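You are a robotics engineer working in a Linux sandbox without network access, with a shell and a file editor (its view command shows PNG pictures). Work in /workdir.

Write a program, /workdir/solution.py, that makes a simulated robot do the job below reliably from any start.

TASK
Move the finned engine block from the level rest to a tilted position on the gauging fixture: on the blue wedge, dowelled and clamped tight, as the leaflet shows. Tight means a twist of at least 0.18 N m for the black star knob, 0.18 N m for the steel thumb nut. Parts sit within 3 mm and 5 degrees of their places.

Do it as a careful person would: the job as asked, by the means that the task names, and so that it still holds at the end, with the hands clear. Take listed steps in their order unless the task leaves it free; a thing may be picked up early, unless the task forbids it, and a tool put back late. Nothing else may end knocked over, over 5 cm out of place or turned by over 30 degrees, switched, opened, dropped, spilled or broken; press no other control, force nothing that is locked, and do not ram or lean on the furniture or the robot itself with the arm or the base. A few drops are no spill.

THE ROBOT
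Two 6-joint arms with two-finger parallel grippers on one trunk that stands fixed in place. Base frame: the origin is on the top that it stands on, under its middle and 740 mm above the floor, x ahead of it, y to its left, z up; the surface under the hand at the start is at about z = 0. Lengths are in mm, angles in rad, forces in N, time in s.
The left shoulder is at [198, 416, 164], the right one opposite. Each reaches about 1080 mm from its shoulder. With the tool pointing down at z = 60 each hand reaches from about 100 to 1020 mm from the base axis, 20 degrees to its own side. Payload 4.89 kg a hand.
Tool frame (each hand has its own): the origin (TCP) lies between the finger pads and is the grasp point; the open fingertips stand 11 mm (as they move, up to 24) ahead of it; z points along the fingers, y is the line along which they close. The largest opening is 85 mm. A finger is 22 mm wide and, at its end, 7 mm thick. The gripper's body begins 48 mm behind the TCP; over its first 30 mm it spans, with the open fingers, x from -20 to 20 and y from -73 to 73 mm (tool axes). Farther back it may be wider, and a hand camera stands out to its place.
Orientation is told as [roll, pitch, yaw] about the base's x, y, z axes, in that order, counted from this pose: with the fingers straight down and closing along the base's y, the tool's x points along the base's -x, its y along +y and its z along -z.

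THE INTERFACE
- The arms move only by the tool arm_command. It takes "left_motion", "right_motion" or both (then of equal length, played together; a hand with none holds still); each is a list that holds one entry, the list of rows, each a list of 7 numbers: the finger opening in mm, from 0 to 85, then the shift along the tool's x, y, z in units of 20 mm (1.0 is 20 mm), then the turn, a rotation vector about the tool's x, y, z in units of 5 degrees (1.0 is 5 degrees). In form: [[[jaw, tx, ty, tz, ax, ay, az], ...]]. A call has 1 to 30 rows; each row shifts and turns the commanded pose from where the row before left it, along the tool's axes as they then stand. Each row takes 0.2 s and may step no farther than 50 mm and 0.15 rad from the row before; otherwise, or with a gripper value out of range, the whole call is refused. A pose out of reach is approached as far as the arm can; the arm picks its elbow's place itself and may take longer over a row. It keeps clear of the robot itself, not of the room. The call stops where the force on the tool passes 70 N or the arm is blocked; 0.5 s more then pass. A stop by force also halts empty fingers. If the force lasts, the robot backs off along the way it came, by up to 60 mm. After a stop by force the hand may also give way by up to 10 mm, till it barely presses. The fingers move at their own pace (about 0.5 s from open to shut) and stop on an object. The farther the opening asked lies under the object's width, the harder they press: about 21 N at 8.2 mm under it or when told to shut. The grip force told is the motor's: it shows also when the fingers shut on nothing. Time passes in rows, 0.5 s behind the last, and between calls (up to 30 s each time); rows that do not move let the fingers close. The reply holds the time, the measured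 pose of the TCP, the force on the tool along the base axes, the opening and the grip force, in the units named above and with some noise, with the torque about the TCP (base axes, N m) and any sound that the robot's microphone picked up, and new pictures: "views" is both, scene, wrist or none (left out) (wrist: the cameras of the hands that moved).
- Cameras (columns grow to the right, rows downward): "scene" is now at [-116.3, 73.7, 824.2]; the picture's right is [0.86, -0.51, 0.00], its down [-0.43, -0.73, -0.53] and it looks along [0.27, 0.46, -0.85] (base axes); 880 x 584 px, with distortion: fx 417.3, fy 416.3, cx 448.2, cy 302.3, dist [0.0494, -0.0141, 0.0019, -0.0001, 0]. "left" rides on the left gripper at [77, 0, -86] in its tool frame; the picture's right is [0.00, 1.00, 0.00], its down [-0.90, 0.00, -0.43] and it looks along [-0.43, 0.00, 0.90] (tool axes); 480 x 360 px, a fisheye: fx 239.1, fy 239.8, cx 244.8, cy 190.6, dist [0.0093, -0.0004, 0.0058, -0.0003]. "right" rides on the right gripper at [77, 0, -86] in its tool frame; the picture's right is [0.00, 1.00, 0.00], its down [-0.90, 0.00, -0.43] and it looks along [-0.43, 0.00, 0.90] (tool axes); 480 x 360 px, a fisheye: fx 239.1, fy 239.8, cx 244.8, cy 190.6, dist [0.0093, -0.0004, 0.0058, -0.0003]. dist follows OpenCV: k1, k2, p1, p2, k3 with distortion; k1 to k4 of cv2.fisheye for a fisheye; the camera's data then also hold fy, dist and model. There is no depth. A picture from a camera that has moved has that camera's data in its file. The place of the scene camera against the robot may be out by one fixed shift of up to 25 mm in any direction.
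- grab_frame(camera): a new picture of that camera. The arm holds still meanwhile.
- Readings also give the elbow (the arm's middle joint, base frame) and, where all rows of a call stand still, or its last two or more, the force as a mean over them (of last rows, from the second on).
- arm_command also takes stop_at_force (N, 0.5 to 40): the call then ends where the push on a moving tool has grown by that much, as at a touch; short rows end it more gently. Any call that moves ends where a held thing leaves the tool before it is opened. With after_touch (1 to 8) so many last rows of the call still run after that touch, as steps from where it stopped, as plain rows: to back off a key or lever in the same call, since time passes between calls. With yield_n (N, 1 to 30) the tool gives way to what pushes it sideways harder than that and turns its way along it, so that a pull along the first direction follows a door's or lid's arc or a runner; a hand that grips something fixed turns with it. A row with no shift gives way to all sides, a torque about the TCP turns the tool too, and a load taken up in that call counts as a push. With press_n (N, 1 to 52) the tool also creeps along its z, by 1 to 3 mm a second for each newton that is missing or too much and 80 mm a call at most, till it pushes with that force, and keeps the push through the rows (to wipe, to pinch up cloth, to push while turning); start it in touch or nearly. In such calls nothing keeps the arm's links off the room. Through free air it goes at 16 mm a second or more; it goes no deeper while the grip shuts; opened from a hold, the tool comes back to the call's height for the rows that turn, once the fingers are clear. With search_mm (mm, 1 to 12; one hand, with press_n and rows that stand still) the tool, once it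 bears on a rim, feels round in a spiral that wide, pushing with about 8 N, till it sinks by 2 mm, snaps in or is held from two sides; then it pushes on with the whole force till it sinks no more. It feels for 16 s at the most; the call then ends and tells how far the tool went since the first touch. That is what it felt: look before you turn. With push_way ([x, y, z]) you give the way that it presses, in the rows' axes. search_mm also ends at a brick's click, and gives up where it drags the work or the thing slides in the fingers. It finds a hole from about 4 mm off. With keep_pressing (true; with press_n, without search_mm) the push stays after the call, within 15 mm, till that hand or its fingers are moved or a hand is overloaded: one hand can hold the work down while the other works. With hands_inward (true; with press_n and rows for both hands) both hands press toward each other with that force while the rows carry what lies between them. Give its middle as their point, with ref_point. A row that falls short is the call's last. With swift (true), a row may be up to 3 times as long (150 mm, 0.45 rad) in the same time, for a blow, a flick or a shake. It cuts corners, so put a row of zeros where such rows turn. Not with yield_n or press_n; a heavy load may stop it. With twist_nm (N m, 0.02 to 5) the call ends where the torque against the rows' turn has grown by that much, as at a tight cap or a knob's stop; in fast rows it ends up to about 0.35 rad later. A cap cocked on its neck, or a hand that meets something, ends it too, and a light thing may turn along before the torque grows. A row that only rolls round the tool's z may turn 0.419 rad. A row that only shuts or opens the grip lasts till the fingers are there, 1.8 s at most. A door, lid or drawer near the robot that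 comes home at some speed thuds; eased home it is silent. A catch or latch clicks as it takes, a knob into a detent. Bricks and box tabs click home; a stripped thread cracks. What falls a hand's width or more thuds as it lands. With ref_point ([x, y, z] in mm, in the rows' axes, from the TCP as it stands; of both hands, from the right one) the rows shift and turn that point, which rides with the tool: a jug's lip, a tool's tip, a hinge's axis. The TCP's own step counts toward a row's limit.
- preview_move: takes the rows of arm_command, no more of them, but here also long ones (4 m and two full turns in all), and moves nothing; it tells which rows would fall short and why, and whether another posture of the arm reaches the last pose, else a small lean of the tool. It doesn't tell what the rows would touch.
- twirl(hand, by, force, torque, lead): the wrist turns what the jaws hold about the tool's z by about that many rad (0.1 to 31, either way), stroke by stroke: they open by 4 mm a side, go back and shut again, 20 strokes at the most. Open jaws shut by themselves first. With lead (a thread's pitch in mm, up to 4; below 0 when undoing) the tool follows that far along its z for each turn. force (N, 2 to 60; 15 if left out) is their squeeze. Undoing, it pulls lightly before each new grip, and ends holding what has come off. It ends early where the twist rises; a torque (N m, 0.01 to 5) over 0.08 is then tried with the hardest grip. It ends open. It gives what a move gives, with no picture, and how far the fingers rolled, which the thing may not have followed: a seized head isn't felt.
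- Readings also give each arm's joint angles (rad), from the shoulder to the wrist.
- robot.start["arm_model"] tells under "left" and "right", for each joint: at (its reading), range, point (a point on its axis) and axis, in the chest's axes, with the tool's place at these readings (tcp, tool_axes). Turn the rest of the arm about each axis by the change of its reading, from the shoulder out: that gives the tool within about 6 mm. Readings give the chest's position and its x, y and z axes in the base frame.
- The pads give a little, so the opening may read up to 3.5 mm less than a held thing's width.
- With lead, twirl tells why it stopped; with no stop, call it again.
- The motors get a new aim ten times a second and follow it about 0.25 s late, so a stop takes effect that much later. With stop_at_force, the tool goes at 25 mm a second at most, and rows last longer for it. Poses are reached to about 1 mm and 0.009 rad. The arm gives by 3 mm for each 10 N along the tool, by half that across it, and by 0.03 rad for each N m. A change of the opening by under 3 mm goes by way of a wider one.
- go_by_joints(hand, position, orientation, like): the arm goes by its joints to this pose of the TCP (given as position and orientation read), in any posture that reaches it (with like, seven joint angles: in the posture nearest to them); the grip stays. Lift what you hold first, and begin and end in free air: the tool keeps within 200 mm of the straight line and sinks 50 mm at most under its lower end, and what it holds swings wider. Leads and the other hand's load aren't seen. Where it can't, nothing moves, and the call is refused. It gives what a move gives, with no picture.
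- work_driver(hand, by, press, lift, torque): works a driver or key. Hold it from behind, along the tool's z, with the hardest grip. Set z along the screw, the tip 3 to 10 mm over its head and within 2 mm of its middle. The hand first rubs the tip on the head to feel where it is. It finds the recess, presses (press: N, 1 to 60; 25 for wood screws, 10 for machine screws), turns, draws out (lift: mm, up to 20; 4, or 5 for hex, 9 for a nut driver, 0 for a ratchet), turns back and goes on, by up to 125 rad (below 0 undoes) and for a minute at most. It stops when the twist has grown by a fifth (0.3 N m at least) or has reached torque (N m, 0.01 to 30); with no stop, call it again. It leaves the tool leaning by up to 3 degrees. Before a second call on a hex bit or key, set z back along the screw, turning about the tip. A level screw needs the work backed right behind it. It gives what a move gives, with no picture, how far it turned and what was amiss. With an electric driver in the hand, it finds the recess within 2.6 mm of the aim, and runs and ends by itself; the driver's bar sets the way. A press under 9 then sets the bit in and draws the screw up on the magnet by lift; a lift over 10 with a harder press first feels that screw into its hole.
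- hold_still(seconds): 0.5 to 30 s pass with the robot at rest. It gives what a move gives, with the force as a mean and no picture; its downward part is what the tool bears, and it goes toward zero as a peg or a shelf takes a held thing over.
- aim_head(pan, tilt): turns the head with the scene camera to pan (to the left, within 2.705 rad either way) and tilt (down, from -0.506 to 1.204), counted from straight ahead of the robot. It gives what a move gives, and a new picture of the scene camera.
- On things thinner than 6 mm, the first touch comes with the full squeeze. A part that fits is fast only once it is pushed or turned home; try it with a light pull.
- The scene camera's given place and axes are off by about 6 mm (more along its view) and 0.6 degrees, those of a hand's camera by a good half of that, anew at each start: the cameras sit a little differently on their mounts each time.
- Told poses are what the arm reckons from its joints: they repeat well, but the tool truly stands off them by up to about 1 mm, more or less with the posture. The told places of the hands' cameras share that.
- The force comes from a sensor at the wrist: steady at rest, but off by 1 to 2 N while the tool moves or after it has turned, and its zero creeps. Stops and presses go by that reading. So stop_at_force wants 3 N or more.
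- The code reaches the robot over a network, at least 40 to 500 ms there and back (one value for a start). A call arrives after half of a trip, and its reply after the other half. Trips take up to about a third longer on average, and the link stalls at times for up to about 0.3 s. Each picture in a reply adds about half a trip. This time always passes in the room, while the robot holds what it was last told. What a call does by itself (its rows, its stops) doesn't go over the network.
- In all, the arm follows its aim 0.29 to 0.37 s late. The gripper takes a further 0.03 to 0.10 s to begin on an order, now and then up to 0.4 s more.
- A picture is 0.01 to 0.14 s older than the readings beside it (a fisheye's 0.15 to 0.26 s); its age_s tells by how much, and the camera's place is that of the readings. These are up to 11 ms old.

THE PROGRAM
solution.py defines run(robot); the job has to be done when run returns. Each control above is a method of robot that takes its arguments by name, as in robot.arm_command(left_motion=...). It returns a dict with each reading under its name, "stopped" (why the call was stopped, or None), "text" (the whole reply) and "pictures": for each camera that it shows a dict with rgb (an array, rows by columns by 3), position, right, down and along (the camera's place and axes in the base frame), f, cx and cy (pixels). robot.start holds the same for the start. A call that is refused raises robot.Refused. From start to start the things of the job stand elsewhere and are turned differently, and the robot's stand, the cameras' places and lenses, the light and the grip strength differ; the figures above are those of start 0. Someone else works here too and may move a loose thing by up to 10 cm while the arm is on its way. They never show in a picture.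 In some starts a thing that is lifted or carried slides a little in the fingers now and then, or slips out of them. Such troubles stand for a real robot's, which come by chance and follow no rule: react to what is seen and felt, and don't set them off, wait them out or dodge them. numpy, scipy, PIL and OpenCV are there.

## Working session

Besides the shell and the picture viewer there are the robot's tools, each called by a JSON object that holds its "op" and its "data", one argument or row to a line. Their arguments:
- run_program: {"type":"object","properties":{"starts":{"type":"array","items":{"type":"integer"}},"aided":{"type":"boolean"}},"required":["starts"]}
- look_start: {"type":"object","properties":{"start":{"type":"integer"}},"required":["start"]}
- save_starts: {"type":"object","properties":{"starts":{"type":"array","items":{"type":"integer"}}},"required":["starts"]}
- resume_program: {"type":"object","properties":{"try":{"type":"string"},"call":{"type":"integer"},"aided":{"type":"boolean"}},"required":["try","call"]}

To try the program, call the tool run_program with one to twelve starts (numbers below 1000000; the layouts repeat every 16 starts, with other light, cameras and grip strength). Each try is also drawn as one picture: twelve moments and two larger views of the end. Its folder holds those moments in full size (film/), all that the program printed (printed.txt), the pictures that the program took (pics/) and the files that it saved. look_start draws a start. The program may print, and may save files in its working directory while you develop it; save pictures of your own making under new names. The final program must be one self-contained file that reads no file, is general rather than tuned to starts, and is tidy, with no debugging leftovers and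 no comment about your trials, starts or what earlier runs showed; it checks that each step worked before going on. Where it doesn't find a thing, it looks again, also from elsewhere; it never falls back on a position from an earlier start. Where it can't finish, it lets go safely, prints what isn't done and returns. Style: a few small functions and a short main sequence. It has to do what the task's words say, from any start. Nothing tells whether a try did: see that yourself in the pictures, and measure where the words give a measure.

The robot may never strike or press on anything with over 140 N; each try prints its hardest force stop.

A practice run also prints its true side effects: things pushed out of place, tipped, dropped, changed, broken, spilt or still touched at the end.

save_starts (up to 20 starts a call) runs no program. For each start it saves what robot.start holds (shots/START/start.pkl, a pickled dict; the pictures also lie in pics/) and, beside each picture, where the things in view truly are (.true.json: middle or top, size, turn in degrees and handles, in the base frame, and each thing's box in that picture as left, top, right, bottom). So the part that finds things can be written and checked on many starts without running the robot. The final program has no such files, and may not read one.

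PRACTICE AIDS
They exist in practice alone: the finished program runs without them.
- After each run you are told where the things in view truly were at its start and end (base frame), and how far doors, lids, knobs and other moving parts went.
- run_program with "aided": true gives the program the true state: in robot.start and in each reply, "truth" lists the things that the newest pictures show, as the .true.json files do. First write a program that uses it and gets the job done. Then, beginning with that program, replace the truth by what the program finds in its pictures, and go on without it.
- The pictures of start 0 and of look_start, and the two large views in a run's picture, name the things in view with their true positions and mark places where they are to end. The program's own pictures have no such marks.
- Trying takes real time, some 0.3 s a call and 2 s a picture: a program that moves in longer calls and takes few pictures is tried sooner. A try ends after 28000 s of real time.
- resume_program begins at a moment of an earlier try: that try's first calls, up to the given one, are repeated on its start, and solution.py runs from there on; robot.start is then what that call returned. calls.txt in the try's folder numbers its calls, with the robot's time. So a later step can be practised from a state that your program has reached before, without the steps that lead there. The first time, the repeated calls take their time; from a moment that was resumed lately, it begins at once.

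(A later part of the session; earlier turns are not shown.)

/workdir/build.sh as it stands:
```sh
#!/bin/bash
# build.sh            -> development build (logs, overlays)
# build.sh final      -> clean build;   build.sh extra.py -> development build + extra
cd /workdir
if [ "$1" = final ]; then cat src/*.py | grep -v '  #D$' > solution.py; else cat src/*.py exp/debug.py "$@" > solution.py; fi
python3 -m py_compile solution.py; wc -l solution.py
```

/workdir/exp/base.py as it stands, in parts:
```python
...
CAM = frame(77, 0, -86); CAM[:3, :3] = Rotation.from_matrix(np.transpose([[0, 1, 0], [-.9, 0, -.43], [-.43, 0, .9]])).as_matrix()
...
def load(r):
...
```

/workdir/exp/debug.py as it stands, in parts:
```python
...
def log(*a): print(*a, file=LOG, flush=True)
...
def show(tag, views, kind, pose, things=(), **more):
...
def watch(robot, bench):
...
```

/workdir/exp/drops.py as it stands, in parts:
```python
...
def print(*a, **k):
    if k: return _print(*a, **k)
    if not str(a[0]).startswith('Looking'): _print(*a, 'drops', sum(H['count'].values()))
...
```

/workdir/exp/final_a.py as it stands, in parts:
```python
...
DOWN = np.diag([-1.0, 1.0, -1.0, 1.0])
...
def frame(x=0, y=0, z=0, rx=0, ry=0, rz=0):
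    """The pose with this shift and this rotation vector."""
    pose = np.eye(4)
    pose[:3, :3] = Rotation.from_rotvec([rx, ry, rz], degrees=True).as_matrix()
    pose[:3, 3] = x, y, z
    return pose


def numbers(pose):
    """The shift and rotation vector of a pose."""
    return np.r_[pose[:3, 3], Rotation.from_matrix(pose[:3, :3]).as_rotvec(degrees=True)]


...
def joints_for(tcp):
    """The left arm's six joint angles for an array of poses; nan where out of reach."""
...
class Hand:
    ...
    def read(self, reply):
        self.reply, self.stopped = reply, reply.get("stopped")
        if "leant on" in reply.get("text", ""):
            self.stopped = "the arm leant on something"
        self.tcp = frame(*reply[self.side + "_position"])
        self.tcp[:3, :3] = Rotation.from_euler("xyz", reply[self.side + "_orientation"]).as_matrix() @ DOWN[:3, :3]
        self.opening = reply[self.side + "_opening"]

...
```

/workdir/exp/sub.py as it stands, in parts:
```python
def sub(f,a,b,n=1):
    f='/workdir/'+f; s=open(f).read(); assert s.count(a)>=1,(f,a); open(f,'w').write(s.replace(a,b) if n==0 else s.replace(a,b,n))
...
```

```bash
cd /workdir; md5sum solution.py exp/final_a.py runs/052_start1006/solution.py; ls runs/052_start1006; cat runs/052_start1006/printed.txt; grep -n "astray" runs/04[3-7]*/log.txt runs/051*/log.txt | grep -v "held thing\|leant" | cut -c1-330; cat > /tmp/p1.py <<'E'
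exec(open('/workdir/exp/base.py').read())
F=sorted(glob.glob('/workdir/runs/052_start1006/pics/*_left.json'),key=lambda f:int(f.split('/')[-1].split('_')[0]))
for f in F[:62]:
    p=json.load(open(f)); t=frame(*p['position']); t[:3,:3]=Rotation.from_matrix(np.transpose([p[k] for k in ("right","down","along")])).as_matrix()
    t=t@inv(CAM); print(f.split('/')[-1],numbers(t@DOWN).round(0),joints_for(t[None])[0].round(2))
E
OMP_NUM_THREADS=1 python3 /tmp/p1.py
```

```text
0629e4727d2d2610ec9cf34ba0352d12  solution.py
0629e4727d2d2610ec9cf34ba0352d12  exp/final_a.py
0629e4727d2d2610ec9cf34ba0352d12  runs/052_start1006/solution.py
calls.txt
film
film.png
pics
printed.txt
solution.py
Looking again, as the left hand was stopped on its way: None.
The thumb nut is tight: it takes 0.36 N m.
Looking again, as the dowel did not come along: stopped in row 7 (left hand): the held thing left the tool; the commanded pose is now the measured one.
Looking again, as the dowel has been moved.
Looking again, as the dowel has slipped out of the fingers.
The star knob is tight: it takes 0.36 N m.
The block is set up on the blue wedge, dowelled and clamped tight.
runs/043_start17/log.txt:78:  astray [ 67.31 216.31  -4.54   8.84  -0.39 -53.75] [-0.99 -0.1   2.12  1.89  1.64 -0.5 ] left joints allow a turn about the tool's z of: [2.443, -3.491]
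runs/043_start17/log.txt:121:  astray [  2.09   5.72  -7.21   2.44 -13.2   24.96] [ 0.13 -0.04  2.37  1.62  1.35 -1.25] left joints allow a turn about the tool's z of: [1.745, -4.189]
runs/043_start17/log.txt:157:  astray [ 16.14 -13.45  19.    12.9   -7.32 -31.34] [ 1.28  0.09  2.47  2.02  2.3  -0.42] left hand out of reach, approached as far as the arm can: row 1 (row 1: the arm would meet the robot's body; short by 4.0 mm and 0.087 rad) left joints allow a turn about the tool's z of: [2.618, -3.491]
runs/043_start17/log.txt:178:  astray [ 15.51 -14.06  19.33  12.76  -7.01 -31.54] [ 1.29  0.09  2.48  2.04  2.31 -0.44] left hand out of reach, approached as far as the arm can: row 1 (row 1: the arm would meet the robot's body; short by 4.0 mm and 0.087 rad) left joints allow a turn about the tool's z of: [2.618, -3.491]
runs/043_start17/log.txt:252:  astray [-28.31  -1.37  -2.6    0.61   1.15   0.27] [-0.85 -0.19  2.16  1.95  1.7   0.2 ] left joints allow a turn about the tool's z of: [3.142, -2.793]
runs/043_start17/log.txt:408:  astray [ 151.25  168.52 -172.34  -21.66  -19.74   11.05] [-1.23  0.28  1.6   1.61  0.95 -1.83] left joints allow a turn about the tool's z of: [1.222, -4.887]
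runs/043_start17/log.txt:447:  astray [-121.7  -158.68  -83.07   11.53  -11.63  -18.24] [ 0.41 -0.25  2.21  1.83  1.7  -0.24] left joints allow a turn about the tool's z of: [2.793, -3.142]
runs/043_start17/log.txt:505:  astray [21.75 -2.15 23.66  6.17 24.91 -9.39] [-1.65  0.15  1.96  1.8   1.38  0.09] left joints allow a turn about the tool's z of: [3.142, -2.967]
runs/043_start17/log.txt:542:  astray [-48.95 115.01  31.62   7.48   1.69 -17.89] [-1.49  0.16  1.97  1.96  1.58  0.  ] left joints allow a turn about the tool's z of: [2.967, -2.967]
runs/043_start18/log.txt:44:  astray [34.66 45.85 -1.12 -0.09 -0.03 -6.71] [-1.4   0.13  2.16  2.29  1.57  0.05] left joints allow a turn about the tool's z of: [2.967, -2.967]
runs/043_start18/log.txt:296:  astray [  4.09  90.53   9.13  10.17   1.54 -34.75] [-1.26 -0.18  2.15  1.82  1.63 -0.07] left joints allow a turn about the tool's z of: [2.967, -2.967]
runs/043_start18/log.txt:380:  astray [ 0.88 -1.07  1.08  0.29 -0.15  0.12] [-0.48 -0.81  2.38  1.67  1.73  1.09] left joints allow a turn about the tool's z of: [4.014, -1.92]
runs/043_start19/log.txt:119:  astray [ 9.23 24.53  1.82  0.98  0.12 -6.96] [-0.43 -0.12  2.38  2.16  1.7  -0.84] left joints allow a turn about the tool's z of: [2.094, -3.84]
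runs/043_start19/log.txt:253:  astray [-0.37  0.12 -0.58  0.09 -0.09 -0.09] [-1.49  0.37  1.69  1.41  1.51 -0.08] left joints allow a turn about the tool's z of: [2.967, -3.142]
runs/043_start19/log.txt:359:  astray [ 0.52  0.77  2.49  0.33 -0.02 -0.26] [-1.89  0.01  2.41  2.34  0.76 -1.15] left joints allow a turn about the tool's z of: [1.92, -4.189]
runs/043_start19/log.txt:440:  astray [-127.33  141.36   64.82    6.62    5.04  -27.06] [-0.86 -0.04  2.02  2.04  1.7  -0.08] left joints allow a turn about the tool's z of: [2.967, -3.142]
runs/043_start19/log.txt:541:  astray [  6.97  -8.07  28.71 -14.62  -4.39  49.35] [-1.    0.61  1.6   1.64  0.97 -0.68] left joints allow a turn about the tool's z of: [2.269, -3.665]
runs/043_start19/log.txt:694:  astray [-72.8   61.38  29.82  20.22 -11.03 -14.48] [-0.7  -0.02  2.13  1.93  1.56 -0.13] left joints allow a turn about the tool's z of: [2.793, -3.142]
runs/043_start20/log.txt:76:  astray [111.4  136.15 -11.04   1.26  -0.04  -6.35] [-1.22  0.03  1.91  1.76  1.57  0.  ] left joints allow a turn about the tool's z of: [2.967, -2.967]
runs/043_start20/log.txt:102:  astray [ 93.7  264.2   46.02  -4.4   28.37   3.3 ] [-1.24  0.48  1.44  1.24  1.82 -0.17] left joints allow a turn about the tool's z of: [2.793, -3.142]
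runs/043_start20/log.txt:126:  astray [-0.68 -0.21  0.07 -0.08  0.31 -0.03] [ 0.04 -0.3   2.23  1.58  1.86  0.14] left joints allow a turn about the tool's z of: [3.142, -2.793]
runs/043_start20/log.txt:196:  astray [-22.41  81.82 -15.99   3.03  -0.4  -19.09] [-0.56 -0.21  2.2   1.87  1.67 -0.67] left joints allow a turn about the tool's z of: [2.269, -3.665]
runs/043_start20/log.txt:222:  astray [ 0.31 -1.07  0.17 -0.12  0.18 -0.16] [-0.77 -0.32  2.51  2.35  1.39  1.8 ] left joints allow a turn about the tool's z of: [4.712, -1.222]
runs/043_start20/log.txt:397:  astray [-0.14 25.92  3.38  1.99  0.14 -7.06] [-1.2   0.04  2.21  2.11  1.74 -0.36] left joints allow a turn about the tool's z of: [2.618, -3.316]
runs/043_start20/log.txt:457:  astray [-41.11  26.82   2.43   2.83   1.13  -5.41] [-0.52 -0.23  2.04  1.69  1.82 -0.13] left joints allow a turn about the tool's z of: [2.793, -3.142]
runs/043_start21/log.txt:57:  astray [-0.16  0.36  0.18 -0.13 -0.29  0.02] [-1.44  0.54  1.59  1.96  1.55  0.13] left joints allow a turn about the tool's z of: [3.142, -2.793]
runs/043_start21/log.txt:94:  astray [ 0.1   0.16 -0.72  0.73 -0.45  0.23] [-0.34 -0.44  2.37  1.7   1.99 -0.24] left joints allow a turn about the tool's z of: [2.793, -3.142]
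runs/043_start21/log.txt:251:  astray [-22.28 -10.68   4.71  -0.88   1.46   2.27] [-0.5  -0.31  2.15  1.85  1.7   0.96] left joints allow a turn about the tool's z of: [4.014, -2.094]
runs/043_start22/log.txt:76:  astray [-0.39 -0.29  0.95 -0.28 -0.18 -0.46] [-1.43 -0.3   2.08  1.78  1.57 -0.01] left joints allow a turn about the tool's z of: [2.967, -2.967]
runs/043_start22/log.txt:113:  astray [ 0.31  0.33 -0.14 -0.16  0.07 -0.14] [-0.75 -0.2   2.31  2.12  1.57  0.01] left joints allow a turn about the tool's z of: [2.967, -2.967]
runs/043_start22/log.txt:158:  astray [-126.26  124.09   48.44    8.68    1.98  -26.64] [-0.97  0.52  1.38  1.55  1.55  0.08] left joints allow a turn about the tool's z of: [3.142, -2.967]
runs/043_start22/log.txt:326:  astray [-0.27 -0.19  0.1   0.07  0.2  -0.01] [-1.    0.13  1.88  2.01  1.57  1.69] left joints allow a turn about the tool's z of: [4.712, -1.222] hardest press of base, trunk or arm so far: 39 N
runs/043_start24/log.txt:44:  astray [-0.64 -1.59  0.8  -0.42  0.26  0.15] [-1.32  0.    2.08  1.92  1.62 -0.24] left joints allow a turn about the tool's z of: [2.793, -3.142]
runs/043_start24/log.txt:68:  astray [-10.83  61.12 155.55   0.11   0.02  -6.98] [-1.74 -0.22  2.24  2.01  1.57 -0.33] left joints allow a turn about the tool's z of: [2.618, -3.316]
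runs/043_start24/log.txt:216:  astray [ 68.17 177.49  99.09  29.63  -6.67 -30.76] [-0.68  0.03  1.8   1.57  1.85 -0.74] left joints allow a turn about the tool's z of: [2.269, -3.665]
runs/043_start24/log.txt:361:  astray [-0.81 -0.66  0.34 -0.03 -0.01 -0.28] [-0.51 -0.54  2.34  1.89  1.83 -0.3 ] left joints allow a turn about the tool's z of: [2.618, -3.316]
runs/043_start25/log.txt:44:  astray [13.55 31.44 -5.4  -0.12  0.3  -3.22] [-0.05  0.01  1.82  1.82  1.58  0.01] left joints allow a turn about the tool's z of: [2.967, -2.967]
runs/043_start25/log.txt:81:  astray [  0.19 292.89   0.67  -0.42  -0.13 -35.1 ] [-0.8   0.09  2.06  2.16  1.57  0.01] left joints allow a turn about the tool's z of: [2.967, -2.967]
runs/043_start25/log.txt:216:  astray [-0.18  0.28  0.34 -0.05  0.01 -0.13] [-0.73 -0.64  2.58  2.02  1.78  0.33] left joints allow a turn about the tool's z of: [3.316, -2.618]
runs/043_start25/log.txt:242:  astray [ -54.86 -311.19  -58.4   -11.36  -42.54   19.37] [-0.71  0.22  1.81  1.66  1.72 -0.56] left joints allow a turn about the tool's z of: [2.443, -3.491]
runs/043_start25/log.txt:317:  astray [ 91.82  88.6   62.71  17.23  -0.06 -46.08] [-0.72 -0.08  2.25  2.06  1.86 -0.63] left joints allow a turn about the tool's z of: [2.269, -3.665]
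runs/043_start25/log.txt:369:  astray [-3.42 27.48  2.52  2.16  0.14 -6.75] [-1.14  0.07  2.06  1.99  1.72 -0.32] left joints allow a turn about the tool's z of: [2.618, -3.316]
runs/043_start25/log.txt:461:  astray [-49.44  52.09  50.32   6.65   2.2   -9.73] [-0.57 -0.09  2.23  2.18  1.72 -0.28] left joints allow a turn about the tool's z of: [2.793, -3.316]
runs/043_start26/log.txt:50:  astray [ 44.14 100.05  -4.46  -0.13  -0.01 -12.66] [-1.51  0.07  2.2   2.27  1.57  0.05] left joints allow a turn about the tool's z of: [2.967, -2.967]
runs/043_start26/log.txt:177:  astray [-56.79  34.72   6.87   2.24   3.92 -21.03] [-0.33  0.08  1.93  1.27  1.75  1.21] left joints allow a turn about the tool's z of: [4.189, -1.745]
runs/043_start26/log.txt:300:  astray [ -1.63   2.57  17.12  -5.34 -52.26  36.32] [ 0.45 -0.14  2.29  1.63  1.71 -2.11] left joints allow a turn about the tool's z of: [0.873, -5.061]
runs/043_start26/log.txt:495:  astray [-47.48  42.7   56.63   6.96   3.26 -16.51] [-0.58 -0.1   2.27  2.21  1.7  -0.09] left joints allow a turn about the tool's z of: [2.967, -3.142]
runs/043_start27/log.txt:84:  astray [ 7.14 10.78 16.64  4.17  0.13 -7.38] [-1.84 -0.58  2.    0.92  1.71 -0.26] left joints allow a turn about the tool's z of: [2.793, -3.316]
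runs/043_start27/log.txt:203:  astray [-12.55 100.89  -3.4    5.98   0.07 -36.68] [-0.68 -0.24  2.29  1.91  1.64 -0.43] left joints allow a turn about the tool's z of: [2.618, -3.491]
runs/043_start27/log.txt:227:  astray [ -7.95  37.78  -2.92   2.32   0.04 -14.63] [-0.55 -0.38  2.39  1.9   1.67 -0.68] left joints allow a turn about the tool's z of: [2.269, -3.665]
runs/043_start27/log.txt:334:  astray [ 43.43 -47.58 -10.24   1.82   0.93  13.21] [-0.27 -0.33  2.28  1.93  1.71  0.33] left joints allow a turn about the tool's z of: [3.316, -2.618]
runs/043_start27/log.txt:379:  astray [ 1.08 -0.21 -0.15  0.15 -0.34  0.23] [-0.23 -0.12  2.41  2.23  2.02 -1.01] left joints allow a turn about the tool's z of: [1.92, -4.014]
runs/043_start27/log.txt:438:  astray [ 31.66  46.36  26.33   7.71  -0.47 -19.39] [-0.44 -0.07  2.35  2.2   1.96 -0.85] left joints allow a turn about the tool's z of: [2.094, -3.84]
runs/043_start27/log.txt:571:  astray [-109.36  100.78  -16.6     8.85    4.46  -17.24] [-0.58 -0.19  1.68  1.36  1.79 -0.1 ] left joints allow a turn about the tool's z of: [2.793, -3.142]
runs/043_start28/log.txt:44:  astray [  42.36 -121.27  -28.34   -0.78    1.38   -0.32] [ 0.41 -0.15  2.1   1.49  1.72  0.5 ] left joints allow a turn about the tool's z of: [3.491, -2.443]
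runs/043_start28/log.txt:156:  astray [ 1.01 -0.13 -0.26  0.1  -0.09  0.19] [-0.22 -0.16  2.34  2.13  2.02 -1.01] left joints allow a turn about the tool's z of: [1.92, -4.014]
runs/043_start28/log.txt:301:  astray [-0.39  0.01 -0.23  0.11 -0.05  0.36] [-0.33 -0.62  2.38  1.7   1.91 -0.01] left joints allow a turn about the tool's z of: [2.967, -2.967]
runs/043_start31/log.txt:138:  astray [ 1.69 52.2   5.89  4.16 -0.29 -8.35] [-0.15 -0.21  1.73  1.23  1.67  0.05] left joints allow a turn about the tool's z of: [2.967, -2.967]
runs/043_start31/log.txt:216:  astray [ 20.12  71.73  62.5   12.16 -10.52 -31.46] [-0.97 -0.66  2.31  1.42  1.51 -0.33] left joints allow a turn about the tool's z of: [2.618, -3.316]
runs/044_start18/log.txt:57:  astray [ 0.28 -0.03  0.76  0.6   0.22 -0.22] [-0.34 -0.43  2.38  1.7   2.   -0.22] left joints allow a turn about the tool's z of: [2.793, -3.142]
runs/044_start18/log.txt:320:  astray [ 0.38  0.28 -0.28 -0.32 -0.45 -0.11] [-1.04 -0.06  2.13  1.94  1.7  -0.77] left joints allow a turn about the tool's z of: [2.269, -3.84]
runs/044_start18/log.txt:390:  astray [13.42 -1.41 51.41 -0.   -0.17  0.  ] [-0.47 -0.27  2.54  2.6   1.68  0.32] left joints allow a turn about the tool's z of: [3.316, -2.618]
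runs/044_start18/log.txt:516:  astray [-99.59  81.07  37.81   4.95   3.05 -15.05] [-0.71 -0.12  2.08  2.02  1.73 -0.18] left joints allow a turn about the tool's z of: [2.793, -3.142]
runs/044_start19/log.txt:44:  astray [ 38.32 102.1   -6.34  -0.14  -0.01 -11.03] [-1.5  -0.06  2.31  2.25  1.57 -0.01] left joints allow a turn about the tool's z of: [2.967, -2.967]
runs/044_start19/log.txt:180:  astray [-0.63 -0.4   0.16 -0.16 -0.09 -0.2 ] [-0.94 -0.52  2.35  1.83  1.72  0.26] left joints allow a turn about the tool's z of: [3.316, -2.793]
runs/044_start19/log.txt:226:  astray [ -4.42   5.78  12.13   1.75  27.68 -28.37] [-1.79  0.29  2.07  1.94  1.22 -0.68] left joints allow a turn about the tool's z of: [2.269, -3.665]
runs/044_start19/log.txt:285:  astray [-0.12  0.54 -0.23 -0.05  0.17 -0.11] [-0.93 -0.28  2.24  1.84  1.76 -0.35] left joints allow a turn about the tool's z of: [2.618, -3.316] heard: thud, thud
000_left.json [209. 914. 327.   0.   0.   0.] [-1.54  0.02  1.61  1.62  1.57 -1.54]
009_left.json [ 321. -201.  310.   -0.   25.    0.] [0.85 0.54 0.95 1.2  1.24 0.81]
013_left.json [431.  -0. 310.  -0.  10.  -0.] [0.56 0.2  1.41 1.46 1.47 0.55]
015_left.json [281. 118. 309.  -0.  25.   0.] [ 0.44 -0.15  1.76  1.22  1.39  0.41]
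019_left.json [381. 299. 310.   0.  10.   0.] [-0.03 -0.32  1.89  1.4   1.58 -0.03]
021_left.json [381. 498. 309.  -0.  10.   0.] [-0.58 -0.35  1.92  1.43  1.67 -0.57]
025_left.json [261. 739. 310.   0.  25.   0.] [-1.12 -0.17  1.82  1.46  1.96 -1.08]
028_left.json [451. 719. 309.  -0.  10.   0.] [-0.86  0.05  1.6   1.53  1.7  -0.85]
031_left.json [401. 949. 310.   0.  10.   0.] [-1.15  0.35  1.24  1.52  1.73 -1.14]
035_left.json [191. 929. 310.  -0.  25.   0.] [-1.38  0.13  1.56  1.6   2.   -1.36]
039_left.json [ 304.  478.  143.   -3.   14. -115.] [-0.57 -0.54  2.49  1.9   1.78 -2.58]
043_left.json [305. 516. 142. -12.   3. -65.] [-0.88 -0.44  2.4   1.75  1.59 -2.02]
048_left.json [305. 516. 143.  -3.  12.  65.] [-0.89 -0.44  2.4   1.75  1.59  0.25]
052_left.json [304. 517. 142.   3.  14. 115.] [-0.89 -0.44  2.4   1.75  1.59  1.13]
057_left.json [262. 543. 182. -12.   4. -50.] [-1.07 -0.57  2.35  1.59  1.63 -1.94]
061_left.json [263. 543. 181.  -4.  12.  50.] [-1.07 -0.56  2.35  1.59  1.63 -0.19]
065_left.json [252. 531. 128.  -3.  10.  32.] [-1.06 -0.6   2.52  1.76  1.65 -0.5 ]
071_left.json [245. 526. 128.  -3.  10.  32.] [-1.08 -0.64  2.53  1.74  1.66 -0.5 ]
075_left.json [482. 761.  98.  -5.   9.  60.] [-0.94  0.33  1.81  1.97  1.55  0.11]
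087_left.json [261. 203. 198.   0.   0. -50.] [ 0.36 -0.54  2.34  1.8   1.58 -0.51]
091_left.json [261. 203. 199.   0.   0.  50.] [ 0.35 -0.54  2.34  1.79  1.57  1.23]
095_left.json [282. 172. 161.  20.  20.   4.] [ 0.51 -0.04  2.05  1.54  1.68  0.6 ]
101_left.json [265. 188. 166.  20.  20.   3.] [ 0.5  -0.11  2.1   1.52  1.69  0.59]
103_left.json [318. 340. 192.  17.  18.   3.] [ 0.04 -0.3   2.19  1.55  1.84  0.15]
113_left.json [ 340. -150.  310.    6.   25.   25.] [0.78 0.46 1.08 1.21 1.27 1.18]
117_left.json [451.  49. 309.   2.  10.  25.] [0.47 0.15 1.47 1.47 1.49 0.9 ]
119_left.json [301. 169. 309.   6.  25.  25.] [ 0.31 -0.19  1.79  1.18  1.44  0.72]
121_left.json [401. 349. 309.   2.  10.  25.] [-0.17 -0.3   1.88  1.41  1.6   0.27]
123_left.json [401. 550. 311.   2.  10.  25.] [-0.66 -0.26  1.86  1.46  1.68 -0.22]
127_left.json [280. 789. 310.   6.  25.  25.] [-1.13 -0.04  1.71  1.47  1.97 -0.65]
129_left.json [471. 770. 309.   2.  10.  25.] [-0.89  0.16  1.47  1.52  1.71 -0.44]
132_left.json [421. 999. 310.   2.  10.  25.] [-1.15  0.49  1.04  1.46  1.73 -0.71]
135_left.json [211. 979. 309.   5.  25.  25.] [-1.37  0.26  1.4   1.56  2.   -0.9 ]
140_left.json [314. 321. 231.   0.  -0. -50.] [-0.14 -0.64  2.29  1.66  1.57 -1.01]
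143_left.json [315. 321. 232.   0.   0.  50.] [-0.14 -0.64  2.29  1.65  1.57  0.74]
147_left.json [338. 318. 201.   4.  21.  19.] [-0.08 -0.26  2.12  1.49  1.61  0.26]
152_left.json [321. 318. 204.   4.  21.  19.] [-0.09 -0.32  2.15  1.46  1.61  0.26]
156_left.json [291. 463. 169.  20.  20.   4.] [-0.33 -0.43  2.37  1.7   2.   -0.21]
167_left.json [306. 496. 212. -12.   5. -49.] [-0.83 -0.52  2.25  1.52  1.59 -1.7 ]
170_left.json [305. 497. 212.  -4.  12.  50.] [-0.84 -0.53  2.26  1.52  1.58  0.04]
173_left.json [130. 692.  88.  -0.   0. -50.] [-1.81 -0.43  2.6   2.17  1.57 -2.68]
177_left.json [129. 692.  88.   0.   0.  50.] [-1.82 -0.43  2.6   2.17  1.57 -0.94]
181_left.json [126. 704.  79.  -9.   7. 104.] [-1.81 -0.25  2.48  2.05  1.58  0.01]
187_left.json [128. 697.  80.  -9.   7. 104.] [-1.82 -0.28  2.5   2.04  1.57 -0.  ]
191_left.json [289. 396.  84.   3.  10. -45.] [-0.33 -0.5   2.63  2.04  1.72 -1.1 ]
201_left.json [286. 399. 120.  -0.   0. -49.] [-0.53 -0.75  2.61  1.86  1.58 -1.4 ]
204_left.json [286. 400. 120.   0.  -0.  50.] [-0.54 -0.76  2.62  1.86  1.57  0.34]
276_left.json [286. 399. 120.   0.  -0. -50.] [-0.54 -0.76  2.62  1.85  1.57 -1.41]
279_left.json [285. 399. 121.   0.   1.  50.] [-0.54 -0.76  2.61  1.84  1.57  0.34]
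283_left.json [222. 935.  97.  -0.   0. -50.] [-1.51  0.26  1.95  2.21  1.58 -2.38]
287_left.json [222. 935.  98.   0.   0.  50.] [-1.51  0.26  1.95  2.21  1.57 -0.64]
290_left.json [222. 946.  96.  -8.   8.  91.] [-1.52  0.35  1.79  1.97  1.56  0.07]
300_left.json [211. 879. 310.  -5.  25. -24.] [-1.32  0.04  1.65  1.58  1.99 -1.73]
304_left.json [421. 899. 310.  -2.  10. -25.] [-1.09  0.29  1.32  1.53  1.73 -1.52]
307_left.json [470. 669. 310.  -2.  10. -25.] [-0.77  0.02  1.62  1.52  1.69 -1.2 ]
309_left.json [281. 689. 309.  -5.  25. -24.] [-1.02 -0.21  1.85  1.4   1.94 -1.4 ]
312_left.json [401. 449. 309.  -2.  10. -25.] [-0.43 -0.31  1.89  1.42  1.65 -0.86]
315_left.json [401. 250. 310.  -2.  10. -25.] [ 0.09 -0.22  1.83  1.43  1.55 -0.34]
318_left.json [301.  69. 309.  -6.  25. -24.] [ 0.52 -0.03  1.66  1.24  1.36  0.04]
320_left.json [451. -52. 310.  -2.  10. -25.] [0.62 0.32 1.26 1.44 1.47 0.17]
323_left.json [ 341. -250.  309.   -5.   25.  -25.] [0.88 0.72 0.66 1.09 1.24 0.39]
331_left.json [232. 952.  85.   0.   0. -50.] [-1.5   0.32  1.92  2.24  1.58 -2.36]
```

View /workdir/runs/052_start1006/film.png

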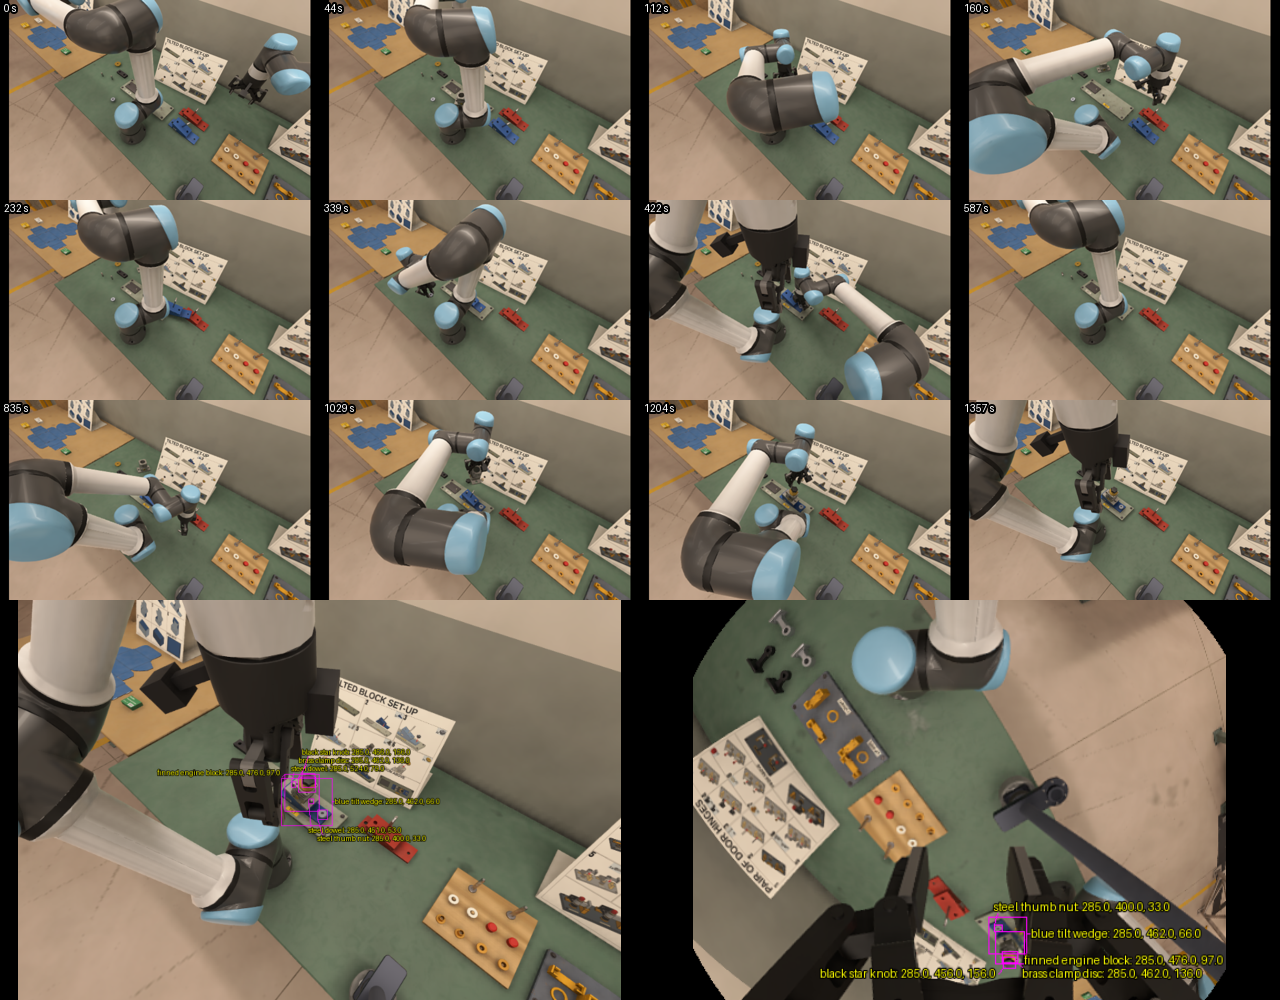

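```bash
cd /workdir; sed -n 95,114p runs/052_start1006/calls.txt | tr '\n' ';'; python3 - <<'E'
import cv2,numpy as np
im=[cv2.putText((255*(cv2.imread('runs/052_start1006/pics/%03d_left.png'%k)/255.)**.75).astype(np.uint8),str(k),(8,24),0,.8,(0,255,255),2) for k in (101,103,121,140,143,147)]
cv2.imwrite('pics/m.png',np.vstack([np.hstack(im[:3]),np.hstack(im[3:])]))
E
```

```text
95 221.4 s arm_command;96 221.7 s grab_frame;97 224.3 s arm_command;98 224.6 s grab_frame;99 227.2 s arm_command;100 227.5 s grab_frame;101 229.6 s arm_command;102 231.8 s arm_command;103 232.1 s grab_frame;104 234.7 s arm_command;105 235.0 s grab_frame;106 236.8 s arm_command;107 239.1 s arm_command;108 239.4 s grab_frame;109 241.2 s arm_command;110 243.4 s arm_command;111 243.7 s grab_frame;112 256.8 s arm_command;113 260.4 s arm_command;114 262.6 s arm_command;
```

View /workdir/pics/m.png

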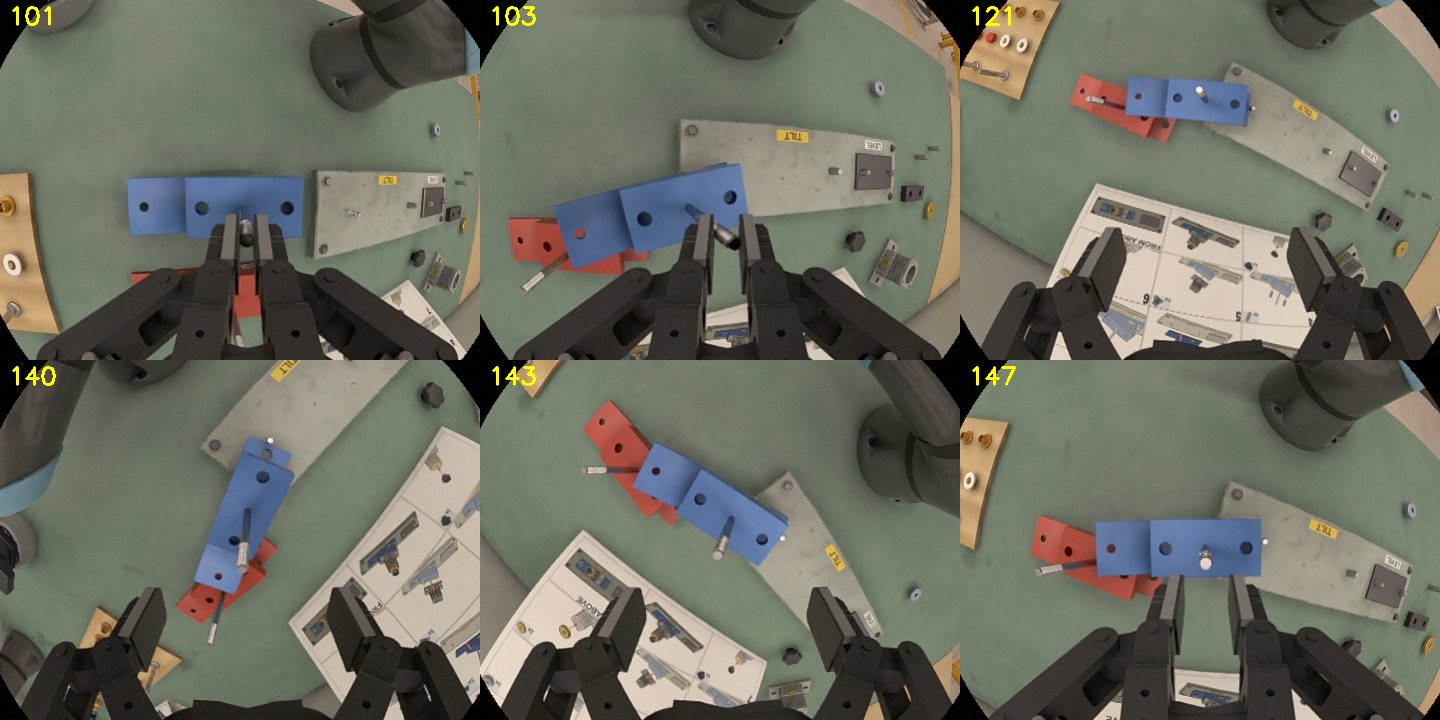

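```bash
cd /workdir; sed -n 76,92p runs/052_start1006/calls.txt | tr '\n' ';'; cat > exp/tell.py <<'E'

# practice harness: print the reply at the resumed moment
def run(robot):
    print(robot.start['text'])
E
./build.sh exp/tell.py
```

```text
76 176.4 s grab_frame;77 179.6 s arm_command;78 180.8 s arm_command;79 182.1 s arm_command;80 184.5 s arm_command;81 184.8 s grab_frame;82 188.3 s arm_command;83 188.7 s grab_frame;84 194.6 s arm_command;85 202.8 s arm_command;86 204.1 s arm_command;87 207.1 s arm_command;88 210.6 s arm_command;89 212.7 s arm_command;90 214.3 s arm_command;91 214.6 s grab_frame;92 216.4 s arm_command;1806 solution.py
```

{"op": "resume_program", "data": {
  "try": "052_start1006",
  "call": 82
}}

```text
start 1006: the program ran to its end; ended at 188 s after 0 calls; force stops 0; side effects: tilt wedge is still touched; picture: runs/053_start1006/film.png
truly, at the start (base frame, mm): blue tilt wedge middle [260.0, 187.0, 50.0], turned -90.0 degrees; steel dowel middle [248.0, 856.0, 18.0], turned -146.0 degrees; steel dowel middle [221.0, 936.0, 18.0], turned 37.0 degrees; finned engine block middle [243.0, 525.0, 55.0], turned -58.0 degrees; brass clamp disc middle [380.0, 953.0, 8.0], turned -175.0 degrees; steel thumb nut middle [129.0, 693.0, 9.0], turned -114.0 degrees; black star knob middle [405.0, 632.0, 13.0], turned 180.0 degrees; hinge pin middle [385.0, -63.0, 47.0], turned -90.0 degrees; nylon washer middle [320.0, -37.0, 21.0], turned -90.0 degrees; red tilt wedge middle [365.0, 194.0, 58.0], turned -90.0 degrees; nylon washer middle [320.0, -89.0, 21.0], turned -90.0 degrees; hinge pin middle [385.0, -167.0, 47.0], turned -90.0 degrees; flanged bush middle [255.0, -37.0, 18.0], turned -90.0 degrees; peg board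 middle [320.0, -115.0, 13.0], turned -90.0 degrees; red locking cap middle [320.0, -141.0, 18.0], turned 0.0 degrees; dowel holder middle [330.0, 840.0, 8.0], turned -90.0 degrees
truly, at the end (base frame, mm): blue tilt wedge middle [318.0, 316.0, 106.0], turned -79.0 degrees; steel dowel middle [248.0, 856.0, 18.0], turned -146.0 degrees; steel dowel middle [221.0, 936.0, 18.0], turned 37.0 degrees; finned engine block middle [480.0, 759.0, 39.0], turned -30.0 degrees; brass clamp disc middle [380.0, 953.0, 8.0], turned -175.0 degrees; steel thumb nut middle [129.0, 693.0, 9.0], turned -114.0 degrees; black star knob middle [405.0, 632.0, 13.0], turned 180.0 degrees; red tilt wedge middle [366.0, 194.0, 58.0], turned -91.0 degrees; leaflet middle [578.0, 427.0, 133.0], turned -83.0 degrees; nylon washer middle [320.0, -37.0, 21.0], turned -90.0 degrees; flanged bush middle [255.0, -37.0, 18.0], turned -90.0 degrees; hinge pin middle [385.0, -63.0, 47.0], turned -90.0 degrees
t: 188.3
left_position: [317.7, 340.9, 192.3]
left_orientation: [0.316, 0.302, 0.103]
left_ft_force: [1.9, -15.2, 25.6]
left_moment: [-0.64, 0.0, 0.03]
left_opening: 14.1
left_grip_force: 29.7
left_joint angles: [0.037, -0.304, 0.0, 2.197, 1.552, 1.841, 0.14]
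left_elbow: [-67.9, 417.8, 568.9]
right_position: [25.6, -226.3, 570.1]
right_orientation: [0.0, -0.004, 1.0]
right_ft_force: [-1.6, -0.2, 0.8]
right_moment: [0.08, -0.12, 0.01]
right_opening: 85.1
right_grip_force: 0.1
right_joint angles: [0.997, -0.555, 0.0, 1.306, 0.754, 1.571, -0.003]
right_elbow: [-67.1, -604.0, 524.9]
left joints allow a turn about the tool's z of: [3.142, -2.793]
chest position: [-0.0, 0.1, 164.2]
chest axes: [[1.0, 0.0, 0.0003], [0.0, 1.0, 0.0003], [-0.0003, -0.0003, 1.0]]
head pan, tilt: [0.709, 0.972]
```

{"op": "resume_program", "data": {
  "try": "052_start1006",
  "call": 84
}}

```text
start 1006: the program ran to its end; ended at 195 s after 0 calls; force stops 0; side effects: tilt wedge is still touched; picture: runs/054_start1006/film.png
truly, at the start (base frame, mm): blue tilt wedge middle [260.0, 187.0, 50.0], turned -90.0 degrees; steel dowel middle [248.0, 856.0, 18.0], turned -146.0 degrees; steel dowel middle [221.0, 936.0, 18.0], turned 37.0 degrees; finned engine block middle [243.0, 525.0, 55.0], turned -58.0 degrees; brass clamp disc middle [380.0, 953.0, 8.0], turned -175.0 degrees; steel thumb nut middle [129.0, 693.0, 9.0], turned -114.0 degrees; black star knob middle [405.0, 632.0, 13.0], turned 180.0 degrees; hinge pin middle [385.0, -63.0, 47.0], turned -90.0 degrees; nylon washer middle [320.0, -37.0, 21.0], turned -90.0 degrees; red tilt wedge middle [365.0, 194.0, 58.0], turned -90.0 degrees; nylon washer middle [320.0, -89.0, 21.0], turned -90.0 degrees; hinge pin middle [385.0, -167.0, 47.0], turned -90.0 degrees; flanged bush middle [255.0, -37.0, 18.0], turned -90.0 degrees; peg board middle [320.0, -115.0, 13.0], turned -90.0 degrees; red locking cap middle [320.0, -141.0, 18.0], turned 0.0 degrees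; dowel holder middle [330.0, 840.0, 8.0], turned -90.0 degrees
truly, at the end (base frame, mm): blue tilt wedge middle [322.0, 306.0, 263.0], turned -70.0 degrees; steel dowel middle [248.0, 856.0, 18.0], turned -146.0 degrees; steel dowel middle [221.0, 936.0, 18.0], turned 37.0 degrees; finned engine block middle [480.0, 759.0, 39.0], turned -30.0 degrees; brass clamp disc middle [380.0, 953.0, 8.0], turned -175.0 degrees; steel thumb nut middle [129.0, 693.0, 9.0], turned -114.0 degrees; black star knob middle [405.0, 632.0, 13.0], turned 180.0 degrees; red tilt wedge middle [365.0, 194.0, 58.0], turned -90.0 degrees; leaflet middle [578.0, 427.0, 133.0], turned -83.0 degrees
t: 194.6
left_position: [319.4, 313.3, 366.7]
left_orientation: [0.196, 0.166, 0.112]
left_ft_force: [-0.5, -1.0, -6.6]
left_moment: [0.04, -0.08, -0.05]
left_opening: 7.8
left_grip_force: 29.7
left_joint angles: [0.049, -0.421, 0.0, 1.817, 1.201, 1.737, 0.161]
left_elbow: [-113.9, 420.8, 551.9]
right_position: [25.7, -226.1, 570.2]
right_orientation: [0.0, -0.002, 1.0]
right_ft_force: [-1.5, -0.6, 1.0]
right_moment: [0.14, -0.1, 0.01]
right_opening: 85.1
right_grip_force: 0.1
right_joint angles: [0.997, -0.555, 0.0, 1.306, 0.754, 1.571, -0.002]
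right_elbow: [-67.1, -604.0, 524.9]
left joints allow a turn about the tool's z of: [3.142, -2.793]
chest position: [-0.0, 0.1, 164.2]
chest axes: [[1.0, 0.0, -0.0001], [0.0, 1.0, -0.0001], [0.0001, 0.0001, 1.0]]
head pan, tilt: [0.709, 0.972]
```

{"op": "resume_program", "data": {
  "try": "052_start1006",
  "call": 85
}}

```text
start 1006: the program ran to its end; ended at 203 s after 0 calls; force stops 0; side effects: tilt wedge is still touched; picture: runs/055_start1006/film.png
truly, at the start (base frame, mm): blue tilt wedge middle [260.0, 187.0, 50.0], turned -90.0 degrees; steel dowel middle [248.0, 856.0, 18.0], turned -146.0 degrees; steel dowel middle [221.0, 936.0, 18.0], turned 37.0 degrees; finned engine block middle [243.0, 525.0, 55.0], turned -58.0 degrees; brass clamp disc middle [380.0, 953.0, 8.0], turned -175.0 degrees; steel thumb nut middle [129.0, 693.0, 9.0], turned -114.0 degrees; black star knob middle [405.0, 632.0, 13.0], turned 180.0 degrees; hinge pin middle [385.0, -63.0, 47.0], turned -90.0 degrees; nylon washer middle [320.0, -37.0, 21.0], turned -90.0 degrees; red tilt wedge middle [365.0, 194.0, 58.0], turned -90.0 degrees; nylon washer middle [320.0, -89.0, 21.0], turned -90.0 degrees; hinge pin middle [385.0, -167.0, 47.0], turned -90.0 degrees; flanged bush middle [255.0, -37.0, 18.0], turned -90.0 degrees; peg board middle [320.0, -115.0, 13.0], turned -90.0 degrees; red locking cap middle [320.0, -141.0, 18.0], turned 0.0 degrees; dowel holder middle [330.0, 840.0, 8.0], turned -90.0 degrees
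truly, at the end (base frame, mm): blue tilt wedge middle [321.0, 303.0, 89.0], turned -70.0 degrees; steel dowel middle [248.0, 856.0, 18.0], turned -146.0 degrees; steel dowel middle [221.0, 936.0, 18.0], turned 37.0 degrees; finned engine block middle [480.0, 759.0, 39.0], turned -30.0 degrees; brass clamp disc middle [380.0, 953.0, 8.0], turned -175.0 degrees; steel thumb nut middle [129.0, 693.0, 9.0], turned -114.0 degrees; black star knob middle [405.0, 632.0, 13.0], turned 180.0 degrees; red tilt wedge middle [365.0, 194.0, 58.0], turned -90.0 degrees; leaflet middle [578.0, 427.0, 133.0], turned -83.0 degrees; nylon washer middle [320.0, -37.0, 21.0], turned -90.0 degrees; flanged bush middle [255.0, -37.0, 18.0], turned -90.0 degrees; hinge pin middle [385.0, -63.0, 47.0], turned -90.0 degrees; nylon washer middle [320.0, -89.0, 21.0], turned -90.0 degrees; flanged bush middle [255.0, -89.0, 18.0], turned -90.0 degrees
t: 202.9
left_position: [320.9, 311.2, 192.7]
left_orientation: [0.187, 0.169, 0.11]
left_ft_force: [0.7, 0.8, -4.6]
left_moment: [-0.29, -0.06, 0.02]
left_opening: 7.8
left_grip_force: 29.7
left_joint angles: [0.049, -0.391, 0.0, 2.246, 1.66, 1.728, 0.157]
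left_elbow: [-101.9, 420.8, 556.9]
right_position: [25.7, -226.1, 570.2]
right_orientation: [0.0, -0.002, 1.0]
right_ft_force: [-1.6, -0.1, 0.9]
right_moment: [0.09, -0.12, 0.0]
right_opening: 85.1
right_grip_force: 0.1
right_joint angles: [0.997, -0.555, 0.0, 1.306, 0.754, 1.571, -0.003]
right_elbow: [-67.1, -604.0, 524.9]
left joints allow a turn about the tool's z of: [3.142, -2.793]
chest position: [-0.0, 0.1, 164.2]
chest axes: [[1.0, 0.0, -0.0001], [0.0, 1.0, -0.0001], [0.0001, 0.0001, 1.0]]
head pan, tilt: [0.709, 0.972]
stopped in row 19 (left hand): the force on the tool changed by as much as was asked; the commanded pose now lies on the row's line, as far along as the tool got
```

```bash
cd /workdir; cp exp/final_a.py solution.py; md5sum solution.py; sed -n '/^def let_go/,/^# ---/p' src/g_skills.py; grep -n "hand.stopped" src/*.py
```

```text
0629e4727d2d2610ec9cf34ba0352d12  solution.py
def let_go(bench):
    """Set down what is held, open the fingers and draw back."""
    for part in bench.job:
        if part.held is not None and bench.left.holds():
            try:
                return leave(bench, part, rests_for(bench, part))
            except Trouble:
                if bench.left.holds():
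                    bench.left.slide(shifted(bench.left.tcp, -bench.left.tcp[2, 3] * UP), 10, stop_at_force=5)
        if part.held is not None:
            part.held, bench.drop = None, bench.left.tcp[:3, 3]
    for hand in (bench.left, bench.right):
        if hand.jaw == 0:
            hand.set_jaw(hand.opening + SPREAD - 4)
        backs = np.array([hand.tcp @ frame(z=-BACK_OFF), shifted(hand.tcp, BACK_OFF * UP)])
        room = hand.leeway(backs, hand.opening, bench.things())
        if hand.tcp[2, 3] < 250 and room.max() > 0:
            hand.slide(backs[np.argmax(room > 0)], stop_at_force=15)


# ---------------------------------------------------------------- tightening
src/f_bench.py:67:                raise Trouble(f"the {hand.side} hand was stopped on its way: {hand.stopped}")
src/g_skills.py:122:        raise Trouble(f"the {kind.name} did not come along: {hand.stopped}")
```

```bash
cd /workdir; python3 - <<'E'
exec(open('exp/sub.py').read())
sub('src/f_bench.py','''was stopped on its way: {hand.stopped}")''','''was stopped on its way: {hand.stopped or 'it went astray'}")''')
E
./build.sh final; diff exp/final_a.py solution.py; awk 'length>120' solution.py | wc -l; grep -c "[^.]log(\|show(\|#D\|watch(" solution.py; grep -c "^def run" solution.py; python3 -c "import solution; print('imports fine')"; cp solution.py exp/final_b.py; md5sum solution.py
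```

```text
1726 solution.py
1067c1067
<                 raise Trouble(f"the {hand.side} hand was stopped on its way: {hand.stopped}")
---
>                 raise Trouble(f"the {hand.side} hand was stopped on its way: {hand.stopped or 'it went astray'}")
0
0
1
imports fine
d24eeba60f7df3d680e39d5092185af2  solution.py
```

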